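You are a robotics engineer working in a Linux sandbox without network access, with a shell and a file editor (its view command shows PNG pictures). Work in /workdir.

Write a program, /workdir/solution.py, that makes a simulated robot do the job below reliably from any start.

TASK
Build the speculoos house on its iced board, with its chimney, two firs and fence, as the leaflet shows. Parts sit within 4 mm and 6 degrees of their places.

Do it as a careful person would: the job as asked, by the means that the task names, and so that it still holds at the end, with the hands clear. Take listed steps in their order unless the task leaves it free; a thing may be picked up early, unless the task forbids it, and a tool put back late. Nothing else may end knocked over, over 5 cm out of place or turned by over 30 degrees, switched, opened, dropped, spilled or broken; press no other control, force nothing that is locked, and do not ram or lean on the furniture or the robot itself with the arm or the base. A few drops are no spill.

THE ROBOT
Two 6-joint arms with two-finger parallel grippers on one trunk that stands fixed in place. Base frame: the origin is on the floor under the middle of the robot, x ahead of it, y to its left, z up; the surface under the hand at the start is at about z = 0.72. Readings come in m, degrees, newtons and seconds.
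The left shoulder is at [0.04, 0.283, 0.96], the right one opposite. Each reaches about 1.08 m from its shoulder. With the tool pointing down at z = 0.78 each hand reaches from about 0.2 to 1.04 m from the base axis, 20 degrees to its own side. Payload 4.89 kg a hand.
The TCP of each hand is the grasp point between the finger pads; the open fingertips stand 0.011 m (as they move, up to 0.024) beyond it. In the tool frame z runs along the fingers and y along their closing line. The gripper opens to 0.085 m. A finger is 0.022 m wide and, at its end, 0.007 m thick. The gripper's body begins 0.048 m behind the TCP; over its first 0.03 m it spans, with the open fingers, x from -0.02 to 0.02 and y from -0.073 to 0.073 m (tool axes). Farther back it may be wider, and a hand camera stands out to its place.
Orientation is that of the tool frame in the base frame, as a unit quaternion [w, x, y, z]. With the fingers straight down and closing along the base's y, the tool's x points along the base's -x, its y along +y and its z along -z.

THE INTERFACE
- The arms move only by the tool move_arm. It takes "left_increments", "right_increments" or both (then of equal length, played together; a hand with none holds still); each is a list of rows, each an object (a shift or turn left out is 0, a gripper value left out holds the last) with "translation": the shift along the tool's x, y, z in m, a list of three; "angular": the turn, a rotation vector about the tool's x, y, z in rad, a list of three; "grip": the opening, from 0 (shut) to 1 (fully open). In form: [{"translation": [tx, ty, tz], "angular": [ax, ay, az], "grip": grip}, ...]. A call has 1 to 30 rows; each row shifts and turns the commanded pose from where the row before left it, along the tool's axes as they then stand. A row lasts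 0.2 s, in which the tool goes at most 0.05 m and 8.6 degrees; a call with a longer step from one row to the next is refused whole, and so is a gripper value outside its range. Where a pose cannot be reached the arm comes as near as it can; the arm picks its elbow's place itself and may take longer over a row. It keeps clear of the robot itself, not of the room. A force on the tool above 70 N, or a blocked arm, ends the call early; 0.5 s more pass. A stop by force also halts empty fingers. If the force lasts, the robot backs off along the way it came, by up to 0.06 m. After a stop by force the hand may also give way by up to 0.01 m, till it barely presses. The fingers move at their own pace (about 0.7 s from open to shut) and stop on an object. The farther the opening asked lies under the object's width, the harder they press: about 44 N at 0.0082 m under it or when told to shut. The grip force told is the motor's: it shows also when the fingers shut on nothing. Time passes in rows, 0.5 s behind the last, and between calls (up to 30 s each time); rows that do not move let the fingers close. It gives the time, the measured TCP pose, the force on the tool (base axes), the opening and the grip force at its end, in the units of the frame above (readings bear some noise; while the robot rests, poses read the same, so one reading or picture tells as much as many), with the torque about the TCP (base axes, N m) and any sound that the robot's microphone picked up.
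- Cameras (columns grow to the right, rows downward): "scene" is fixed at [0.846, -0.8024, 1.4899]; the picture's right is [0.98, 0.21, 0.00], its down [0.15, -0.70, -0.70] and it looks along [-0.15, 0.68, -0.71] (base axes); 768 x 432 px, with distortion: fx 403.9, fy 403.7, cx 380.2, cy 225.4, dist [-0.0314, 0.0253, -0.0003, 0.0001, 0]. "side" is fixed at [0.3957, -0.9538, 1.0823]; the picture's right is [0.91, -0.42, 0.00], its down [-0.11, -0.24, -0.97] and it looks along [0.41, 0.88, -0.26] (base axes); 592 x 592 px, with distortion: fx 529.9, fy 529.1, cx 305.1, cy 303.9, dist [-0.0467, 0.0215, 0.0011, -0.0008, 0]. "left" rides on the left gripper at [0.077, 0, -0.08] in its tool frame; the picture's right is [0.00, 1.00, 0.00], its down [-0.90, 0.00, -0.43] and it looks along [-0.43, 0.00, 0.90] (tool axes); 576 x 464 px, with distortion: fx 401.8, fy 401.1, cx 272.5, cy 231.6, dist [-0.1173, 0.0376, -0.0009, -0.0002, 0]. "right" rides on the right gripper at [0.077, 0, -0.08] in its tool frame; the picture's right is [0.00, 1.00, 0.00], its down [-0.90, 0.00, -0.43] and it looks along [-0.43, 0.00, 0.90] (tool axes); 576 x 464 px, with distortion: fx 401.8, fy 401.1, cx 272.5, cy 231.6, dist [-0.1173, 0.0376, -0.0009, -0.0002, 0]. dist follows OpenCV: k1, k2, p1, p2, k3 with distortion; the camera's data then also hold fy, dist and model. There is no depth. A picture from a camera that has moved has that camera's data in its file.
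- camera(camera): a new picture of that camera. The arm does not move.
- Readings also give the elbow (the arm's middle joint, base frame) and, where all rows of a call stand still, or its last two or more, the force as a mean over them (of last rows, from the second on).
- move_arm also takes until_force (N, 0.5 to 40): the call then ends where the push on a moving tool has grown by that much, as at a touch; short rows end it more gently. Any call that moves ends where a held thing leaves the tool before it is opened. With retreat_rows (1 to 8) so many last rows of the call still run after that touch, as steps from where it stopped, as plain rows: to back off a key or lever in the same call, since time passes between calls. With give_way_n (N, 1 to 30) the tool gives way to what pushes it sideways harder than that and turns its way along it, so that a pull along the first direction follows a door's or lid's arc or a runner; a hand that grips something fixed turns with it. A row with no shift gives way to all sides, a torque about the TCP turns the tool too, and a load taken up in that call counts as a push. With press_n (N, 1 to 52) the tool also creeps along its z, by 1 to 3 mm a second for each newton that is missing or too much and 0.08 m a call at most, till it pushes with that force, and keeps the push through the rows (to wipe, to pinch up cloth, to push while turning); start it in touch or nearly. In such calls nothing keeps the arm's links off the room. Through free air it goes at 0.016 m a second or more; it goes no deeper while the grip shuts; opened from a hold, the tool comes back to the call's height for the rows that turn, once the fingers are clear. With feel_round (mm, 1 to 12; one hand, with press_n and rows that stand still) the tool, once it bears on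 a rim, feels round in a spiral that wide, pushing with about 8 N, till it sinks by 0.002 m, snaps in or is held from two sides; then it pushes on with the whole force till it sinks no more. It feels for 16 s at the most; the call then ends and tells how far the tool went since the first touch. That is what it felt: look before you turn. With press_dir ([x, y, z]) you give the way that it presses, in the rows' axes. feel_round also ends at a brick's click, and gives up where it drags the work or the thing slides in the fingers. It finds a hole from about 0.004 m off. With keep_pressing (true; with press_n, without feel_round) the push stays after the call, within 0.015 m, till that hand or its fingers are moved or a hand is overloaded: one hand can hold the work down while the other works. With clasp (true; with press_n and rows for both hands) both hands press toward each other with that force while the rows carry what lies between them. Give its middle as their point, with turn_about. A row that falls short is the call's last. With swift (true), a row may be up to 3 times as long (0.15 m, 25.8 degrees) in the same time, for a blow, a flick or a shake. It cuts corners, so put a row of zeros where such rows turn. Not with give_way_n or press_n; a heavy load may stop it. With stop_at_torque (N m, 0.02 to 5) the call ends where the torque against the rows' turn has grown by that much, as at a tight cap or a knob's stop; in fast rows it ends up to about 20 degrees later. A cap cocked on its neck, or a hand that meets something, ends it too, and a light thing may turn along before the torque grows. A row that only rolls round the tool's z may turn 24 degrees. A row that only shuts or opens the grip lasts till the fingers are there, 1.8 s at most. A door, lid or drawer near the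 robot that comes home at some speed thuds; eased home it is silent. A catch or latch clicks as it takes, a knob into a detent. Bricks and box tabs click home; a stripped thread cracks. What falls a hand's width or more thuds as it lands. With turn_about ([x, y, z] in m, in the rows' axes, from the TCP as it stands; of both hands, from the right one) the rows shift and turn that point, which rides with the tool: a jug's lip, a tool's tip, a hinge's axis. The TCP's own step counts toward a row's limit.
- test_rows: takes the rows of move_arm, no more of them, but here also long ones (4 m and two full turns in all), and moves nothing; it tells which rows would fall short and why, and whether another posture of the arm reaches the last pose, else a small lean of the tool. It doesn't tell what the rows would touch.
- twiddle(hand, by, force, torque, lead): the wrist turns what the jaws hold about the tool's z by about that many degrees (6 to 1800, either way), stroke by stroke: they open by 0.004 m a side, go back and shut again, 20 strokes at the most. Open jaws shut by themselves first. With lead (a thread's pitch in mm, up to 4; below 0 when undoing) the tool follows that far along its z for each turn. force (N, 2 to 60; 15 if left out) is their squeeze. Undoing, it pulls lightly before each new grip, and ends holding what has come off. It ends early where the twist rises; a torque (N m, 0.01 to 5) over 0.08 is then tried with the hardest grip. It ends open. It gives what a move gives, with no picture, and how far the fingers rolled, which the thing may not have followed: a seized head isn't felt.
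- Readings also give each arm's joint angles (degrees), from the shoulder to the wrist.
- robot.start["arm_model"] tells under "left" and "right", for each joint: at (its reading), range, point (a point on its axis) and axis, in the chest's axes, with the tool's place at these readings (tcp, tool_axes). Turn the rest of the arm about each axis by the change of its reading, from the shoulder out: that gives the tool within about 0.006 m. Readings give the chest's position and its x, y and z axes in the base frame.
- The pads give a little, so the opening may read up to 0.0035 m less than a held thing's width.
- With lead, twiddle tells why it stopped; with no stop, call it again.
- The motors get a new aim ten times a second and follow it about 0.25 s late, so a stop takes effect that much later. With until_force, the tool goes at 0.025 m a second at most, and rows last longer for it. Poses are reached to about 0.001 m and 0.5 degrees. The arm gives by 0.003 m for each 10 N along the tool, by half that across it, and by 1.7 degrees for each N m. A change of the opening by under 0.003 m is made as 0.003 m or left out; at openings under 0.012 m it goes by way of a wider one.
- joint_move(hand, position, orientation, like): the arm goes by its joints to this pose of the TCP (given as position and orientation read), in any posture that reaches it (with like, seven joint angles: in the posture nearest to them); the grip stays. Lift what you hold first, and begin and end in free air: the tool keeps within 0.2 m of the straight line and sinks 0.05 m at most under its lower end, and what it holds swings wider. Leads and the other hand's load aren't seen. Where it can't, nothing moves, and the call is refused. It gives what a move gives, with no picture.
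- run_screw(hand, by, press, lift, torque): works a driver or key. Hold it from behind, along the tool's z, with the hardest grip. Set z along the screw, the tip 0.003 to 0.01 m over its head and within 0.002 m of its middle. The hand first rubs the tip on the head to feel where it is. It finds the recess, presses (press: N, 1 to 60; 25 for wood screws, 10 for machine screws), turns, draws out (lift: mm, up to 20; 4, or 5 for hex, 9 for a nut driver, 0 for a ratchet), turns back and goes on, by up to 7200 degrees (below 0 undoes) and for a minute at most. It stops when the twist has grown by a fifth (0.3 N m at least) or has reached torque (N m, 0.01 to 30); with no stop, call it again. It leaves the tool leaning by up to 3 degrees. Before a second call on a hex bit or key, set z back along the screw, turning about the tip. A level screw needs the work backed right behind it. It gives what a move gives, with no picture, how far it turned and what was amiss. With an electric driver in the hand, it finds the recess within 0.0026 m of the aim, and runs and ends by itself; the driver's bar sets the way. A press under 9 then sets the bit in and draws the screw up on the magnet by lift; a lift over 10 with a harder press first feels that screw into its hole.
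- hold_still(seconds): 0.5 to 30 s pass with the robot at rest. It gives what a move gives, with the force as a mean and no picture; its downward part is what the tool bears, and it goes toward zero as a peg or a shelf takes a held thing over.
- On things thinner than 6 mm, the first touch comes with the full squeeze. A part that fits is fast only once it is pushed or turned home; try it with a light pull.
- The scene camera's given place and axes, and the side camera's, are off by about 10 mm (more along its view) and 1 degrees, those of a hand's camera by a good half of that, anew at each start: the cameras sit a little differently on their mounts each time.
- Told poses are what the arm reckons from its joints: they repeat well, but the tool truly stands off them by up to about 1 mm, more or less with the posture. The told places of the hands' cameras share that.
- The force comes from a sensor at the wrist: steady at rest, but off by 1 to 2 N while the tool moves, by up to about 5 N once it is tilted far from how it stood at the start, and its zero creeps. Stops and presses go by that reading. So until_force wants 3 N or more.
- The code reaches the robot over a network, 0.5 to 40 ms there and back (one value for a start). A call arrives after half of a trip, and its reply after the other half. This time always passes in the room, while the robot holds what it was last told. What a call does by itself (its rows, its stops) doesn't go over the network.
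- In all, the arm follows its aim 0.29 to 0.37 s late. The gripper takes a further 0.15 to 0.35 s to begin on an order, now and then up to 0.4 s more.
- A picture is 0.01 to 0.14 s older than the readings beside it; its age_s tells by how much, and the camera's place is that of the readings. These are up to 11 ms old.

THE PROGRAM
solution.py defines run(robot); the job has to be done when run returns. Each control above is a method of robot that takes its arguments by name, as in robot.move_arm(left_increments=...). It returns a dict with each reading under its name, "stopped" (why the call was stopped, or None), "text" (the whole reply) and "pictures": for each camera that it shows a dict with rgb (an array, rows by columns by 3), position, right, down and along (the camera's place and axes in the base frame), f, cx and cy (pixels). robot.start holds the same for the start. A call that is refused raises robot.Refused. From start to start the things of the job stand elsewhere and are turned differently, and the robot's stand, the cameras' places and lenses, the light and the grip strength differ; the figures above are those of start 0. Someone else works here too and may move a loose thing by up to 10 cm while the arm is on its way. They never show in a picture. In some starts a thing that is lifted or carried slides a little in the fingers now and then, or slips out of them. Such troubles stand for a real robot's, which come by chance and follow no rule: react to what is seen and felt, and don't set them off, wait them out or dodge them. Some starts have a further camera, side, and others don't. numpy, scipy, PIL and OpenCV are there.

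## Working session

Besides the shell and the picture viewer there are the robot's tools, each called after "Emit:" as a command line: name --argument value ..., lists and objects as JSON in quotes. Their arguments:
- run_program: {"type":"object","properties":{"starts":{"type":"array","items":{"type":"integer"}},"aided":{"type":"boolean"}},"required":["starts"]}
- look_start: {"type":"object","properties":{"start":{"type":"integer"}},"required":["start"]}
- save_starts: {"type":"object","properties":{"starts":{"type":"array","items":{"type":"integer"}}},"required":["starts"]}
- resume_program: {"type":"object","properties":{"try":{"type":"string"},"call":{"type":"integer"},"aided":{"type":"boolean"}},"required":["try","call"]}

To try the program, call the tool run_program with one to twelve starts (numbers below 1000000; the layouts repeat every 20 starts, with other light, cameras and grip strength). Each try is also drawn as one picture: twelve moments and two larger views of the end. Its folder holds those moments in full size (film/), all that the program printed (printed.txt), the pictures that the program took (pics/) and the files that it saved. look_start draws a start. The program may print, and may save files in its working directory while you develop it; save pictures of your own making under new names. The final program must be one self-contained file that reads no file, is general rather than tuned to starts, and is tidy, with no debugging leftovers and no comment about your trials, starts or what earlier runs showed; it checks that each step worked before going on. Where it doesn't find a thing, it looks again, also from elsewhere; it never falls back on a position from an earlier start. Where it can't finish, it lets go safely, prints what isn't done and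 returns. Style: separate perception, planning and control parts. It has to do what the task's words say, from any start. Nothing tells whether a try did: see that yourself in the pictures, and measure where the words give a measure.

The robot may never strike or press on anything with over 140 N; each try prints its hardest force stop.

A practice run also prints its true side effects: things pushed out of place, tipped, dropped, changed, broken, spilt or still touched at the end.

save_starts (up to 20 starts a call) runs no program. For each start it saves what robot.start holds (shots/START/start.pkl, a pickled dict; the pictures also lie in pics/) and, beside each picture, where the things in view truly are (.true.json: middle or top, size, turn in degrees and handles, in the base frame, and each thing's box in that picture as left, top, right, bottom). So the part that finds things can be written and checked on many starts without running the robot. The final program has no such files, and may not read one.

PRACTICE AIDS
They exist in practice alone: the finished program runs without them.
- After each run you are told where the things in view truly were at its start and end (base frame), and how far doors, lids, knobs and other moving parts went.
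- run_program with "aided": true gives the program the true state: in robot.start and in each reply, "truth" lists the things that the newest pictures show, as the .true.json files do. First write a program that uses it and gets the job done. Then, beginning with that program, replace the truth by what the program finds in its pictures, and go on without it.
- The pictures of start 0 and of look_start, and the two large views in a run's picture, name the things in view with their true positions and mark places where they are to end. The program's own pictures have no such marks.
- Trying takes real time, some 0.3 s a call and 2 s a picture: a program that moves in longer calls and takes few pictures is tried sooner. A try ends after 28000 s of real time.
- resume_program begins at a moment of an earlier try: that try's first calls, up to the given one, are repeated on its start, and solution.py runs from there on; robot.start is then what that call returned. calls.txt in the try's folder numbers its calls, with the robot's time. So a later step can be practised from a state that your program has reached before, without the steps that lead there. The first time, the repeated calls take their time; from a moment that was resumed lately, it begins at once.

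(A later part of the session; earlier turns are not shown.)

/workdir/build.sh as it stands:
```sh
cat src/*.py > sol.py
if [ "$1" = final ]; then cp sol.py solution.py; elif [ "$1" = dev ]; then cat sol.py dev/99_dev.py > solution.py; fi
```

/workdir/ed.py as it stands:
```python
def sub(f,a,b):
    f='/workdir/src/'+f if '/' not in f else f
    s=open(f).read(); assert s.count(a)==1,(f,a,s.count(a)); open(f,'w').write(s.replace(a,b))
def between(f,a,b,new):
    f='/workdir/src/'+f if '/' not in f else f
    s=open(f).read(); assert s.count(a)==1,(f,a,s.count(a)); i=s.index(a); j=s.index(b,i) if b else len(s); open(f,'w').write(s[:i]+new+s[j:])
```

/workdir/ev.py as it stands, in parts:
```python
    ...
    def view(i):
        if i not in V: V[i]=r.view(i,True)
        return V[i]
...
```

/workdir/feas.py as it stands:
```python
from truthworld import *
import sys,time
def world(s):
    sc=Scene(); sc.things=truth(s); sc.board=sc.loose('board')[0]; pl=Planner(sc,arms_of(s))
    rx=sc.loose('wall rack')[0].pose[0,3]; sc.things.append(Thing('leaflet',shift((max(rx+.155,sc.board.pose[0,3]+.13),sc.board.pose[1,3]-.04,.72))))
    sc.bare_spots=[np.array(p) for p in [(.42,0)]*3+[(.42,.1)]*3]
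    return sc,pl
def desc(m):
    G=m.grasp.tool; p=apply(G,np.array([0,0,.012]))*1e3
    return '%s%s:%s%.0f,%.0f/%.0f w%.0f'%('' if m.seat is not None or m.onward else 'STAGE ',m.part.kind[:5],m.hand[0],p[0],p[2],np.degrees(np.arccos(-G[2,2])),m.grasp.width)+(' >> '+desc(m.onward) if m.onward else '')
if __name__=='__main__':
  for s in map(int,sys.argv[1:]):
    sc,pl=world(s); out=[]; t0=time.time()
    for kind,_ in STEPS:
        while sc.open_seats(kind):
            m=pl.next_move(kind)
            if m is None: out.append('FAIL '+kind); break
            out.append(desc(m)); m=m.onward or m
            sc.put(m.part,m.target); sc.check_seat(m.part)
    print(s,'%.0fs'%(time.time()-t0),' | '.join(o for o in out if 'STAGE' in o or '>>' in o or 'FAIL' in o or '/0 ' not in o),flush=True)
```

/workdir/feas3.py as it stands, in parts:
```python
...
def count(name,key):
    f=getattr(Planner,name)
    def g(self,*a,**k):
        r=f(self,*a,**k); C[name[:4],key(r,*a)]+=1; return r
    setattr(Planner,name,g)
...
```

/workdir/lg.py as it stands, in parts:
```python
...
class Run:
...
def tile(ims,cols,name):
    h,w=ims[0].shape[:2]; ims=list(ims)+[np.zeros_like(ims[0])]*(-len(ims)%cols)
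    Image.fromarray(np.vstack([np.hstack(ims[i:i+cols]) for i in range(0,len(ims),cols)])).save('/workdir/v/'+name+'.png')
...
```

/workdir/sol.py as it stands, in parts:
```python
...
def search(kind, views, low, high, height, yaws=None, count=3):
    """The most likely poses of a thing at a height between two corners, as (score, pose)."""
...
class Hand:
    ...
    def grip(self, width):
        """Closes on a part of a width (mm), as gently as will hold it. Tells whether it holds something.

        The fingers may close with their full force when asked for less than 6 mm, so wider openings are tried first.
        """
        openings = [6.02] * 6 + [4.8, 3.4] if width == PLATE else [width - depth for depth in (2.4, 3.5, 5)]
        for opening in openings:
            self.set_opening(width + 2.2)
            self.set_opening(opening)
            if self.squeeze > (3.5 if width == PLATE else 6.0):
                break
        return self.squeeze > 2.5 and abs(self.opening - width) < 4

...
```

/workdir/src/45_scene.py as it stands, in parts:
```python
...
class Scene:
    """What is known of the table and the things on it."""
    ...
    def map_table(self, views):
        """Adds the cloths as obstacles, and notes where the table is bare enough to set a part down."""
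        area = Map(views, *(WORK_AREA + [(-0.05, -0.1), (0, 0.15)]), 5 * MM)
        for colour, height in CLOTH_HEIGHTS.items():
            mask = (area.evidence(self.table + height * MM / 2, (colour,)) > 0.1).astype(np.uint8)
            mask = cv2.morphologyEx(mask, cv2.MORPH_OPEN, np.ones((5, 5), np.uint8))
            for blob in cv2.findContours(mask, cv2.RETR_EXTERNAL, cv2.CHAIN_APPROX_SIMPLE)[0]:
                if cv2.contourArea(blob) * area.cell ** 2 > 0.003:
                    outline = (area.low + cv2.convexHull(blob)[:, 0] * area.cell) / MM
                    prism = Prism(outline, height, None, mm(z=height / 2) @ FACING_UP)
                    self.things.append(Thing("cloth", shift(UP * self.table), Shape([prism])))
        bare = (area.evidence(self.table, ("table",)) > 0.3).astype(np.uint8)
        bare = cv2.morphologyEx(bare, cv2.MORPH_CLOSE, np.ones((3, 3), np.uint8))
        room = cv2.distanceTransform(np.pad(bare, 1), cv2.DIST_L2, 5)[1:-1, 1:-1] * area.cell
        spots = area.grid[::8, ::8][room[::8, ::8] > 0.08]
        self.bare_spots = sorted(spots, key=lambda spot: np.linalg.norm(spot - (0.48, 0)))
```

```bash
cd /workdir && for s in 145 152; do echo "== $s"; awk '/TAKE window/{f=1} /TAKE side/{f=0} f' runs/016_start$s/trace.txt | cut -c1-170; done; echo == 150; grep -B8 -A3 "slipped out" runs/016_start150/trace.txt | cut -c1-170
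```

```text
== 145
 183.1 TAKE window gable left [772.8 164.4 728.4] y-90.4 t[-0. -0.] spot [  0.   0. 100.] lean 0 w7
 194.1    measure window gable [22] [-0.1  0.1  1.6] [-0. -0. -0.] 252/271 err [-1. -2.  1.] tilt 0/0 yaw -0
 198.5    there True 0.73
 198.5    measure window gable [22, 23] [ 0.1  0.2 -0.6] [-0.  0. -0.] 397/467 err [-1. -3.  0.] tilt 0/0 yaw -0
 212.5    tries 2.6 3.2 4.2 grip True 6.7 mm 4.2 N
 214.2    TRUE in hand window gable [ 2.5  0.6  0.4 -0.4]
 220.6    measure board [24] [-1.5 -0.4  0.4] [-0.  -0.   0.1] 194/194 
 224.1    measure board [25] [ 0.2  0.1 -0. ] [-0. -0. -0.] 104/104 
 224.1    held window gable 25 [-0.1 -0.4 -0. ] [ 0.   0.  -0.5] 78/90
 225.9    TRUE in hand window gable [0.1 1.3 0.6 0.5]
 237.4    TRUE in hand window gable [-1.3  1.  -2.6  0.9]
 239.4    felt off [-0.2  0.3  9.3] stopped sq 4.1
 249.9    measure board [26, 27] [ 0.6  0.  -0.1] [-0.  0.  0.] 358/370 
 249.9    measure window gable [26, 27] [-1.6  0.6  5.4] [ 0.   3.9 -0.2] 377/409 err [-1. -1.  0.] tilt 4/4 yaw -0
 249.9 SETBACK Setback the window gable does not sit right
 263.4 TAKE window gable right [ 574.3 -127.1  736.8] y-0.3 t[-3.9  0. ] spot [  0.   0. 100.] lean 0 w7
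 274.8    measure board [28, 29] [ 1.6  1.6 -0.4] [ 0.  -0.   0.5] 322/322 
 274.8    measure window gable [28, 29] [ 0.6  1.6 -0.3] [-0.1  0.1  0.5] 572/596 err [0. 1. 0.] tilt 4/4 yaw 0
 279.4    there True 0.89
 279.4    measure window gable [28, 29, 30] [-0. -0. -0.] [ 0. -0.  0.] 677/704 err [0. 0. 0.] tilt 4/4 yaw 0
 289.9    tries 3.7 grip True 6.7 mm 3.7 N
 291.1    TRUE in hand window gable [ 0.2 -0.9 -0.2 -0. ]
 295.1    measure board [31] [-0.3 -0.2  0.3] [-0. -0.  0.] 198/198 
 298.6    measure board [32] [ 0.2  0.1 -0.3] [-0. -0.  0.] 112/112 
 298.6    held window gable 32 [-0.2  0.  -0. ] [-0.   0.  -0.1] 53/57
 311.6    felt off [-0.4  0.2  3.3] stopped sq 4.0
 322.0    measure board [33, 34] [ 0.1  0.2 -0.1] [-0.  0. -0.] 359/360 
 322.0    measure window gable [33, 34] [-0.6  0.2  0.9] [-0.  -0.  -0.3] 412/427 err [ 0.  0. -0.] tilt 0/0 yaw 0
 322.0 PLACED
== 152
 176.2 TAKE window gable left [828.9 283.6 730.1] y-85.7 t[0. 0.] spot [  0.   0. 100.] lean 10 w7
 183.7    measure window gable [22] [-0.9  0.4  0. ] [-0.   0.  -0.1] 203/248 err [0. 2. 1.] tilt 0/0 yaw 0
 188.1    there True 0.81
 188.1    measure window gable [22, 23] [ 0.2 -0.1 -0.3] [-0.  0.  0.] 296/361 err [0. 1. 1.] tilt 0/0 yaw 0
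 212.9    tries 1.5 3.3 1.7 0.1 3.5 5.0 grip True 6.8 mm 5.0 N
 214.6    TRUE in hand window gable [-1.5 -0.2  0.4 -0.2]
 221.0    measure board [24] [-0.4 -0.1 -0.1] [ 0. -0.  0.] 186/186 
 225.6    measure board [25] [0.  0.5 1.6] [-0.  -0.  -0.4] 341/387 
 225.6    held window gable 25 [ 0.1 -0.   0. ] [-0. -0. -0.] 72/85
 239.3    felt off [-0.3 -0.7  9.8] stopped sq 5.5
 250.7    measure board [26, 27] [ 0.3 -0.2 -1.8] [-0.   0.   0.3] 347/350 
 250.7    measure window gable [26, 27] [ 1.  -0.   4.9] [ 0.2 -3.7 -0.5] 439/481 err [-1.  2.  0.] tilt 4/4 yaw -0
 250.7 SETBACK Setback the window gable does not sit right
 261.1 TAKE window gable right [824.5 -50.2 736.8] y-92.5 t[3.7 0.2] spot [  0.   0. 100.] lean 0 w7
 277.1    measure board [28, 29] [1.9 0.1 0.2] [0.  0.  0.1] 344/344 
 277.1    measure window gable [28, 29] [-0.3  0.   0.1] [-0.   0.3 -0.1] 548/575 err [-1. -0.  1.] tilt 3/4 yaw -0
 281.3    there True 0.81
 281.3    measure window gable [28, 29, 30] [-0.1 -0.  -0. ] [-0.1  0.1  0. ] 722/790 err [-0. -0.  1.] tilt 3/4 yaw -0
 296.9    tries 1.6 3.3 5.2 grip True 6.8 mm 5.2 N
 298.2    TRUE in hand window gable [ 1.3 -0.2  5.  -3.4]
 300.2    TRUE in hand window gable [0.9 0.3 4.7 3.8]
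 301.2    measure board [31] [-0.2 -0.   0.1] [ 0. -0.  0.] 205/205 
 304.8    measure board [32] [-0.2 -0.   0.5] [-0. -0. -0.] 124/125 
 304.8    held window gable 32 [ 0.1 -0.2 -0. ] [-0.  -0.  -0.2] 83/87
 317.5    felt off [-0.5 -0.  11.8] stopped sq 5.9
 330.4    measure board [33, 34] [ 0.1 -0.  -0.3] [0.  0.  0.1] 336/336 
 330.4    measure window gable [33, 34] [-1.2  0.6  5.4] [0.1 4.  0.2] 462/498 err [-0. -1.  1.] tilt 4/4 yaw -1
 330.4 SETBACK Setback the window gable does not sit right
 330.4 TAKE window gable right [825.1 -49.4 737.8] y-91.6 t[-4.   0.1] spot [  0.   0. 100.] lean 0 w7
 343.5    measure board [35, 36] [ 0.1  0.5 -0.7] [ 0. -0. -0.] 303/303 
 343.5    measure window gable [35, 36] [-0.   0.2 -0.4] [-0.  -0.3 -0.1] 540/576 err [ 0. -0.  1.] tilt 4/4 yaw -1
 347.7    there True 0.95
 347.7    measure window gable [35, 36, 37] [-0.  -0.   0.1] [-0.1 -0.   0. ] 665/712 err [ 0. -0.  1.] tilt 4/4 yaw -1
 360.2    tries 3.5 28.3 grip True 6.4 mm 28.3 N
 361.5    TRUE in hand window gable [0.4 0.1 1.8 0.3]
 373.2    measure board [38] [-0.1 -0.6  0.6] [-0. -0. -0.] 204/204 
 377.8    measure board [39] [0.  0.4 0.3] [-0.  0.  0.] 123/123 
 377.8    held window gable 39 [-0.2 -0.3  0. ] [ 0.   0.  -0.2] 79/102
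 392.6    felt off [-0.  -0.3  4.1] stopped sq 28.0
 402.1    measure board [40, 41] [ 0.1 -0.3 -0.3] [0.  0.  0.1] 323/323 
 402.1    measure window gable [40, 41] [-0.8 -0.2  2.1] [ 0.  -0.   0.3] 418/459 err [-0. -1.  2.] tilt 0/0 yaw -1
 402.1 PLACED
== 150
 480.7 PLACED
 480.7 TAKE roof right [ 769.7 -304.3  729. ] y-163.6 t[ 0. -0.] spot [12.  0. 22.] lean 0 w24
 489.8    measure roof [47] [0.6 0.  0.5] [-0.   0.  -0.1] 298/389 err [0. 1. 1.] tilt 0/0 yaw 0
 493.9    there True 0.81
 493.9    measure roof [47, 48] [-0.1 -0.1 -0.2] [-0.  -0.   0.2] 713/835 err [0. 1. 1.] tilt 0/0 yaw 1
 501.8    tries grip True 23.7 mm 11.2 N
 502.9    TRUE in hand roof [ 0.2 -0.4  0.3 -0.4]
 504.2    stop stopped in row 5 (right hand): the held thing left the tool; the commanded pose is now the measured one
 506.2 SETBACK Setback the roof slipped out of the fingers
 522.7 NOTE found # roof [49, 50, 51] [ 762.7 -309.4  729.4] y-163.0 t[ 0. -0.]  err [-0.  1.  1.] tilt 0/0 yaw -0
 522.7    review [49, 50, 51] missed [] seated 5
 522.7 INSPECT
--
 911.3    measure pointed fir [89, 90] [-0.1 -0.4  0.8] [-0.2  0.   0.2] 270/312 err [-0.  1.  1.] tilt 0/0 yaw 1
 911.3 PLACED
 922.6 TAKE fence left [565.1 410.5 730.9] y-90.6 t[0. 0.] spot [18. -0. 30.] lean 0 w7
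 931.9    measure fence [91] [-0.3  0.1 -0.2] [-0.   0.  -0.9] 156/178 err [-2. -1.  2.] tilt 0/0 yaw -1
 936.1    there True 0.90
 936.1    measure fence [91, 92] [-0.3  0.2 -0.9] [ 0.   0.  -0.2] 336/361 err [-2. -1.  1.] tilt 0/0 yaw -1
 944.3    tries 29.9 grip True 6.9 mm 29.9 N
 946.3    stop stopped in row 5 (left hand): the held thing left the tool; the commanded pose is now the measured one
 947.3 SETBACK Setback the fence slipped out of the fingers
 967.0 NOTE found # fence [93, 94, 95] [565.1 405.1 729.3] y-91.4 t[ 0. -0.]  err [-1.  0.  0.] tilt 0/0 yaw 1
 967.0    review [93, 94, 95] missed [] seated 11
 967.0 INSPECT
```

```bash
cd /workdir && cat > t32.py <<'E'
from t12 import *
import re
ims=[]
for name in ('015_start120','015_start121','016_start142','016_start150','016_start153','016_start156'):
    r=Run(name); best=None
    for i in range(16):
        v=r.view(i); hsv=cv2.cvtColor(cv2.GaussianBlur(v.rgb,(0,0),.6),cv2.COLOR_RGB2HSV); h=(hsv[...,0]+60)%360-60
        m=cv2.morphologyEx(((h>-25)&(h<12)&(hsv[...,1]>.3)&(hsv[...,2]>28)).astype(np.uint8),cv2.MORPH_OPEN,np.ones((15,15)))
        if best is None or m.sum()>best[0]: best=(m.sum(),v,hsv[m>0],i)
    n,v,px,i=best; print(name,i,n,np.round(np.percentile(px[:,1],[5,25,50,75,95]),2).tolist() if n else '',np.round(np.percentile(px[:,2],[5,50,95])).tolist() if n else '')
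    ims.append(np.clip(v.rgb,0,255).astype(np.uint8))
tile(ims,3,'a')
E
python3 t32.py
```

```text
015_start120 8 14027 [0.42, 0.64, 0.78, 0.86, 0.96] [61.0, 123.0, 162.0]
015_start121 8 18516 [0.45, 0.69, 0.81, 0.88, 0.98] [56.0, 111.0, 141.0]
016_start142 8 14515 [0.46, 0.68, 0.81, 0.88, 0.97] [49.0, 105.0, 139.0]
016_start150 8 15286 [0.46, 0.7, 0.81, 0.88, 0.97] [54.0, 110.0, 141.0]
016_start153 8 14378 [0.47, 0.7, 0.81, 0.88, 0.98] [54.0, 118.0, 152.0]
016_start156 8 15730 [0.43, 0.67, 0.8, 0.86, 0.95] [69.0, 120.0, 158.0]
```

View /workdir/v/a.png

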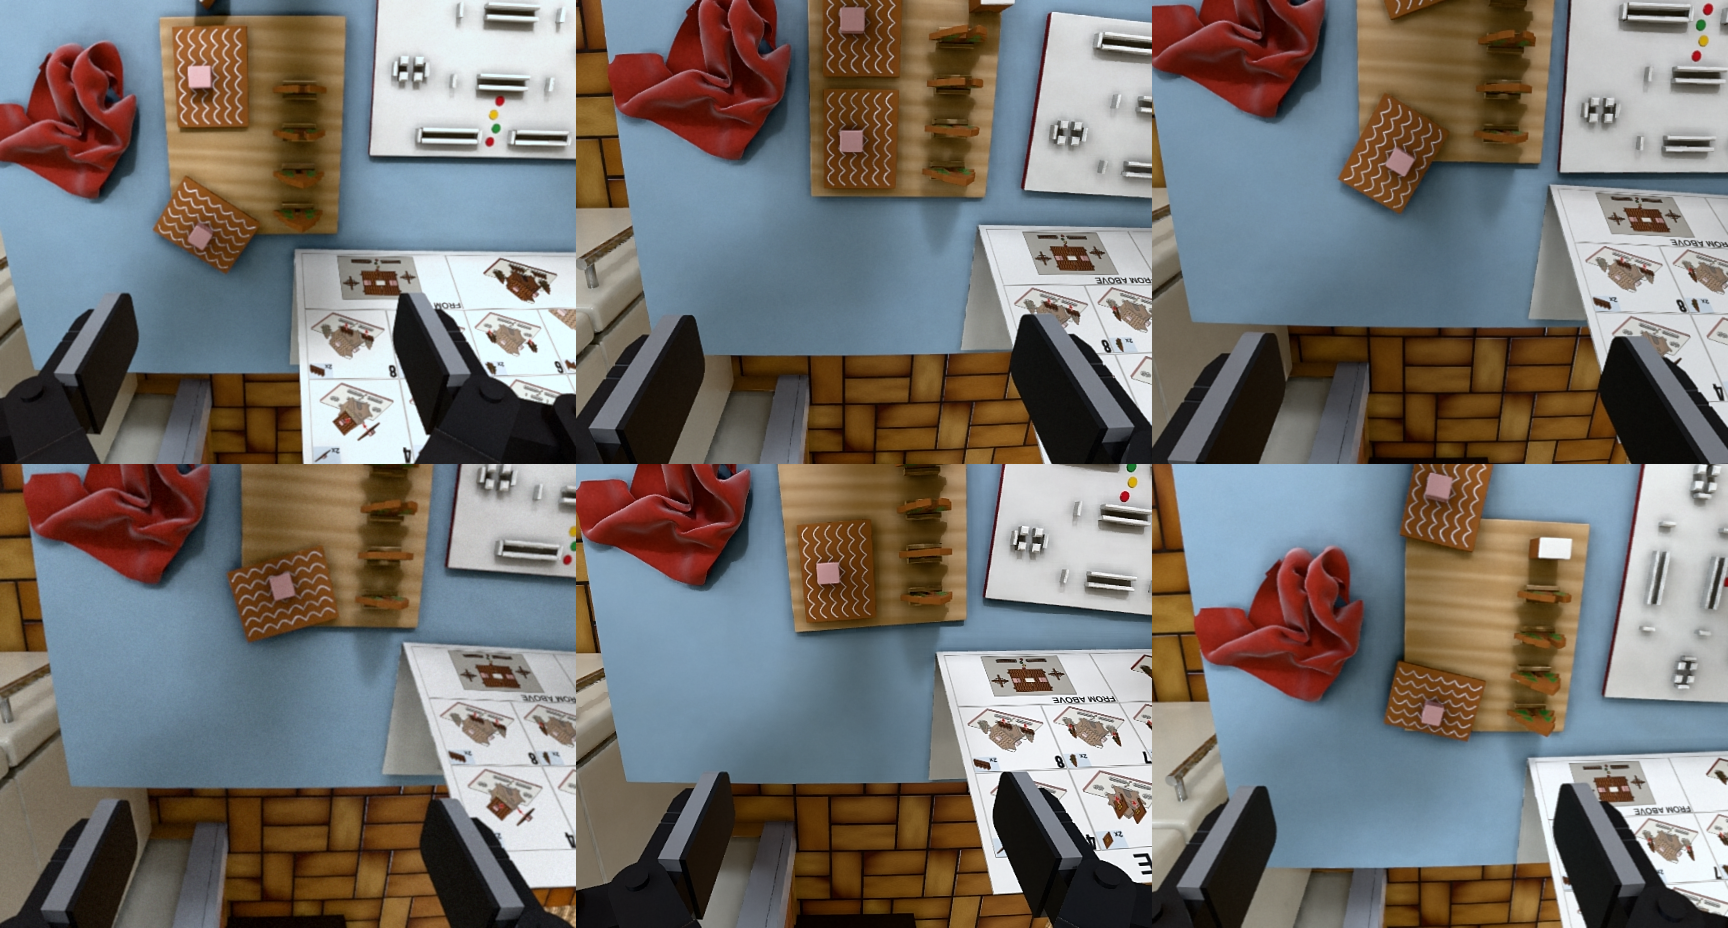

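```bash
cd /workdir && export OMP_NUM_THREADS=1; python3 - <<'E'
from ed import *
sub('45_scene.py','''            mask = cv2.morphologyEx(mask, cv2.MORPH_OPEN, np.ones((5, 5), np.uint8))
''','''            for operation in (cv2.MORPH_CLOSE, cv2.MORPH_OPEN):
                mask = cv2.morphologyEx(mask, operation, np.ones((5, 5), np.uint8))
''')
E
sh build.sh; cat > t33.py <<'E'
from t12 import *
import re
for d in sorted(glob.glob('runs/01[56]_*'))[int(sys.argv[1])::2]:
    T=open(d+'/trace.txt').read(); n=int(re.search(r'measure door gable \[(\d+)',T)[1]); r=Run(d[5:]); sc=Scene(); sc.map_table([r.view(i,final=True) for i in range(n)])
    print(d[-3:],T.count(' cloth '),[(np.round(t.shape.low[:2]*100).astype(int).tolist(),np.round(t.shape.high[:2]*100).astype(int).tolist()) for t in sc.things],len(sc.bare_spots),flush=True)
E
python3 t33.py 0 > f1.txt 2>&1 & python3 t33.py 1 > f2.txt 2>&1; wait; cat f1.txt f2.txt | sort
```

```text
120 2 [([68, 40], [83, 51]), ([68, -64], [84, -49])] 6
121 1 [([62, -58], [79, -40])] 21
122 2 [([58, 45], [74, 50]), ([57, -61], [74, -44])] 13
123 1 [([58, -58], [75, -40])] 14
124 2 [([59, 40], [74, 51]), ([58, -62], [74, -49])] 22
129 2 [([68, 45], [82, 54]), ([68, -64], [84, -44])] 17
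134 1 [([59, 31], [74, 47])] 12
135 2 [([58, 40], [74, 53]), ([58, -62], [74, -49])] 22
136 2 [([73, 49], [87, 54]), ([73, -58], [89, -39])] 17
137 2 [([73, 36], [88, 52]), ([72, -64], [88, -54])] 55
138 2 [([59, 45], [73, 52]), ([58, -64], [74, -44])] 84
139 2 [([58, 45], [74, 52]), ([58, -62], [74, -44])] 24
142 2 [([58, 45], [73, 52]), ([58, -62], [74, -44])] 18
145 1 [([59, 31], [74, 47])] 23
146 2 [([63, 40], [78, 51]), ([62, -63], [78, -49])] 17
147 2 [([73, 49], [87, 55]), ([73, -58], [88, -40])] 38
148 2 [([58, 36], [74, 51]), ([58, -63], [75, -54])] 20
149 2 [([68, 45], [82, 53]), ([68, -64], [84, -44])] 18
150 1 [([58, -59], [74, -40])] 16
151 2 [([68, 36], [82, 53]), ([68, -64], [84, -54])] 20
152 2 [([64, 40], [78, 52]), ([62, -62], [78, -49])] 13
153 2 [([59, 45], [74, 50]), ([58, -63], [75, -44])] 18
156 2 [([73, 49], [87, 54]), ([73, -58], [88, -40])] 24
157 2 [([73, 36], [88, 52]), ([72, -64], [88, -54])] 54
```

```bash
cd /workdir && python3 - <<'E'
import glob,re,collections
rows=[]
for d in sorted(glob.glob('runs/01[56]_*')):
    kind=None
    for l in open(d+'/trace.txt'):
        m=re.search(r'TAKE (.*?) (left|right)',l)
        if m: kind=m[1]; hand=m[2]
        m=re.search(r'tries (.*) grip (\w+) (\S+) mm (\S+) N',l)
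        if m and m[1].strip(): rows.append((d[-3:],kind,hand,m[1].split(),float(m[3]),float(m[4])))
print(len(rows),collections.Counter(len(r[3]) for r in rows))
for r in rows:
    if r[5]>12 or len(r[3])>6: print(*r[:3],' '.join(r[3]),'->',r[4],r[5])
E
```

```text
256 Counter({1: 103, 2: 67, 3: 33, 7: 23, 4: 20, 5: 6, 6: 4})
120 fence left 29.2 -> 6.9 29.2
122 fence left 0.5 1.8 3.1 0.0 1.3 0.9 32.0 -> 5.9 32.0
123 side wall left 27.9 -> 6.8 27.9
129 fence left 32.8 -> 6.8 32.8
135 door gable left 30.9 -> 6.5 30.9
137 side wall right 3.3 0.8 1.9 3.3 0.8 2.1 32.3 -> 5.6 32.3
139 window gable left 3.4 0.1 1.1 3.0 2.3 3.0 38.8 -> 5.4 38.8
142 door gable left 1.2 3.4 0.5 2.1 2.7 3.1 20.1 -> 6.8 20.1
142 window gable left 2.6 1.4 0.9 3.4 3.5 3.4 20.0 -> 6.8 20.0
142 side wall left 18.8 -> 6.8 18.8
142 side wall left 1.7 2.5 2.4 1.1 2.2 1.4 20.2 -> 6.8 20.2
142 forked fir right 1.3 1.0 1.5 2.3 3.4 0.3 20.9 -> 6.8 20.9
142 pointed fir right 0.1 3.5 3.1 3.2 2.7 1.3 21.1 -> 6.8 21.1
142 fence left 1.0 1.9 1.6 2.6 0.4 2.7 20.9 -> 6.8 20.9
142 fence left 0.8 2.7 3.0 0.8 2.5 2.8 21.6 -> 6.8 21.6
148 door gable left 0.4 2.9 0.1 2.3 2.7 2.9 28.8 -> 6.1 28.8
148 window gable left 1.4 2.8 0.2 2.1 1.1 3.5 29.1 -> 6.4 29.1
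149 forked fir right 18.3 -> 6.7 18.3
149 forked fir right 1.0 3.2 3.0 2.9 1.0 2.2 3.9 -> 6.7 3.9
149 pointed fir right 2.6 2.7 3.2 3.0 1.6 2.5 4.7 -> 6.7 4.7
149 fence left 3.3 3.2 3.5 1.6 2.4 3.5 5.3 -> 6.7 5.3
149 fence left 2.3 2.3 1.6 2.2 3.2 0.0 5.6 -> 6.7 5.6
150 pointed fir right 0.6 31.8 -> 6.9 31.8
150 fence left 29.9 -> 6.9 29.9
150 fence left 2.4 0.0 1.3 0.1 2.9 0.0 9.1 -> 6.9 9.1
151 fence left 34.6 -> 6.5 34.6
152 window gable right 3.5 28.3 -> 6.4 28.3
152 pointed fir right 28.9 -> 6.4 28.9
153 window gable left 31.5 -> 6.4 31.5
153 forked fir right 32.5 -> 6.4 32.5
157 door gable left 2.5 3.1 2.9 3.0 0.6 2.5 17.8 -> 6.8 17.8
157 window gable left 1.4 2.5 3.4 0.3 2.1 0.9 17.7 -> 6.8 17.7
157 pointed fir right 0.5 2.3 0.0 3.2 3.1 1.3 5.9 -> 6.8 5.9
157 pointed fir right 2.3 2.2 2.3 2.8 2.5 2.9 18.5 -> 6.8 18.5
157 fence right 3.1 3.5 0.1 3.3 0.9 3.1 18.6 -> 6.8 18.6
157 fence left 2.8 2.3 1.4 0.9 2.5 2.9 5.0 -> 6.8 5.0
```

```bash
cd /workdir && python3 - <<'E'
from ed import *
sub('70_control.py','[6.02] * 6 + [4.8, 3.4]','[6.02] * 6 + [4.8, 4.2, 3.5]')
E
sh build.sh dev; awk 'length>120{print FILENAME": "FNR}' src/*.py; grep -n "KNOB_WIDTH" sol.py dev/*.py; export OMP_NUM_THREADS=1; (timeout 500 python3 feas.py 0 7 9 1 > f1.txt 2>&1 &  timeout 500 python3 feas.py 11 16 17 12 > f2.txt 2>&1; wait); cat f1.txt f2.txt
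```

```text
0 7s 
7 6s roof:r12,24/30 w26 | forke:r0,56/10 w7 | point:r20,46/10 w7
9 7s windo:l0,100/10 w7 | side :l0,58/10 w7 | roof:l12,24/20 w24 | forke:r0,56/10 w7
1 7s roof:l12,24/20 w24 | point:r20,46/10 w7
11 7s windo:l0,100/40 w7 | side :r0,58/10 w7 | side :l0,58/10 w7 | roof:r12,24/30 w24
16 6s roof:r12,24/40 w24 | forke:r0,56/10 w7 | point:r20,52/20 w7
17 7s door :l0,100/20 w7 | windo:l0,100/50 w7 | side :r-14,58/20 w7 | side :l14,58/20 w7 | roof:r12,24/30 w26 | forke:r0,56/10 w7
12 7s windo:l0,100/10 w7 | roof:r12,24/30 w24
```

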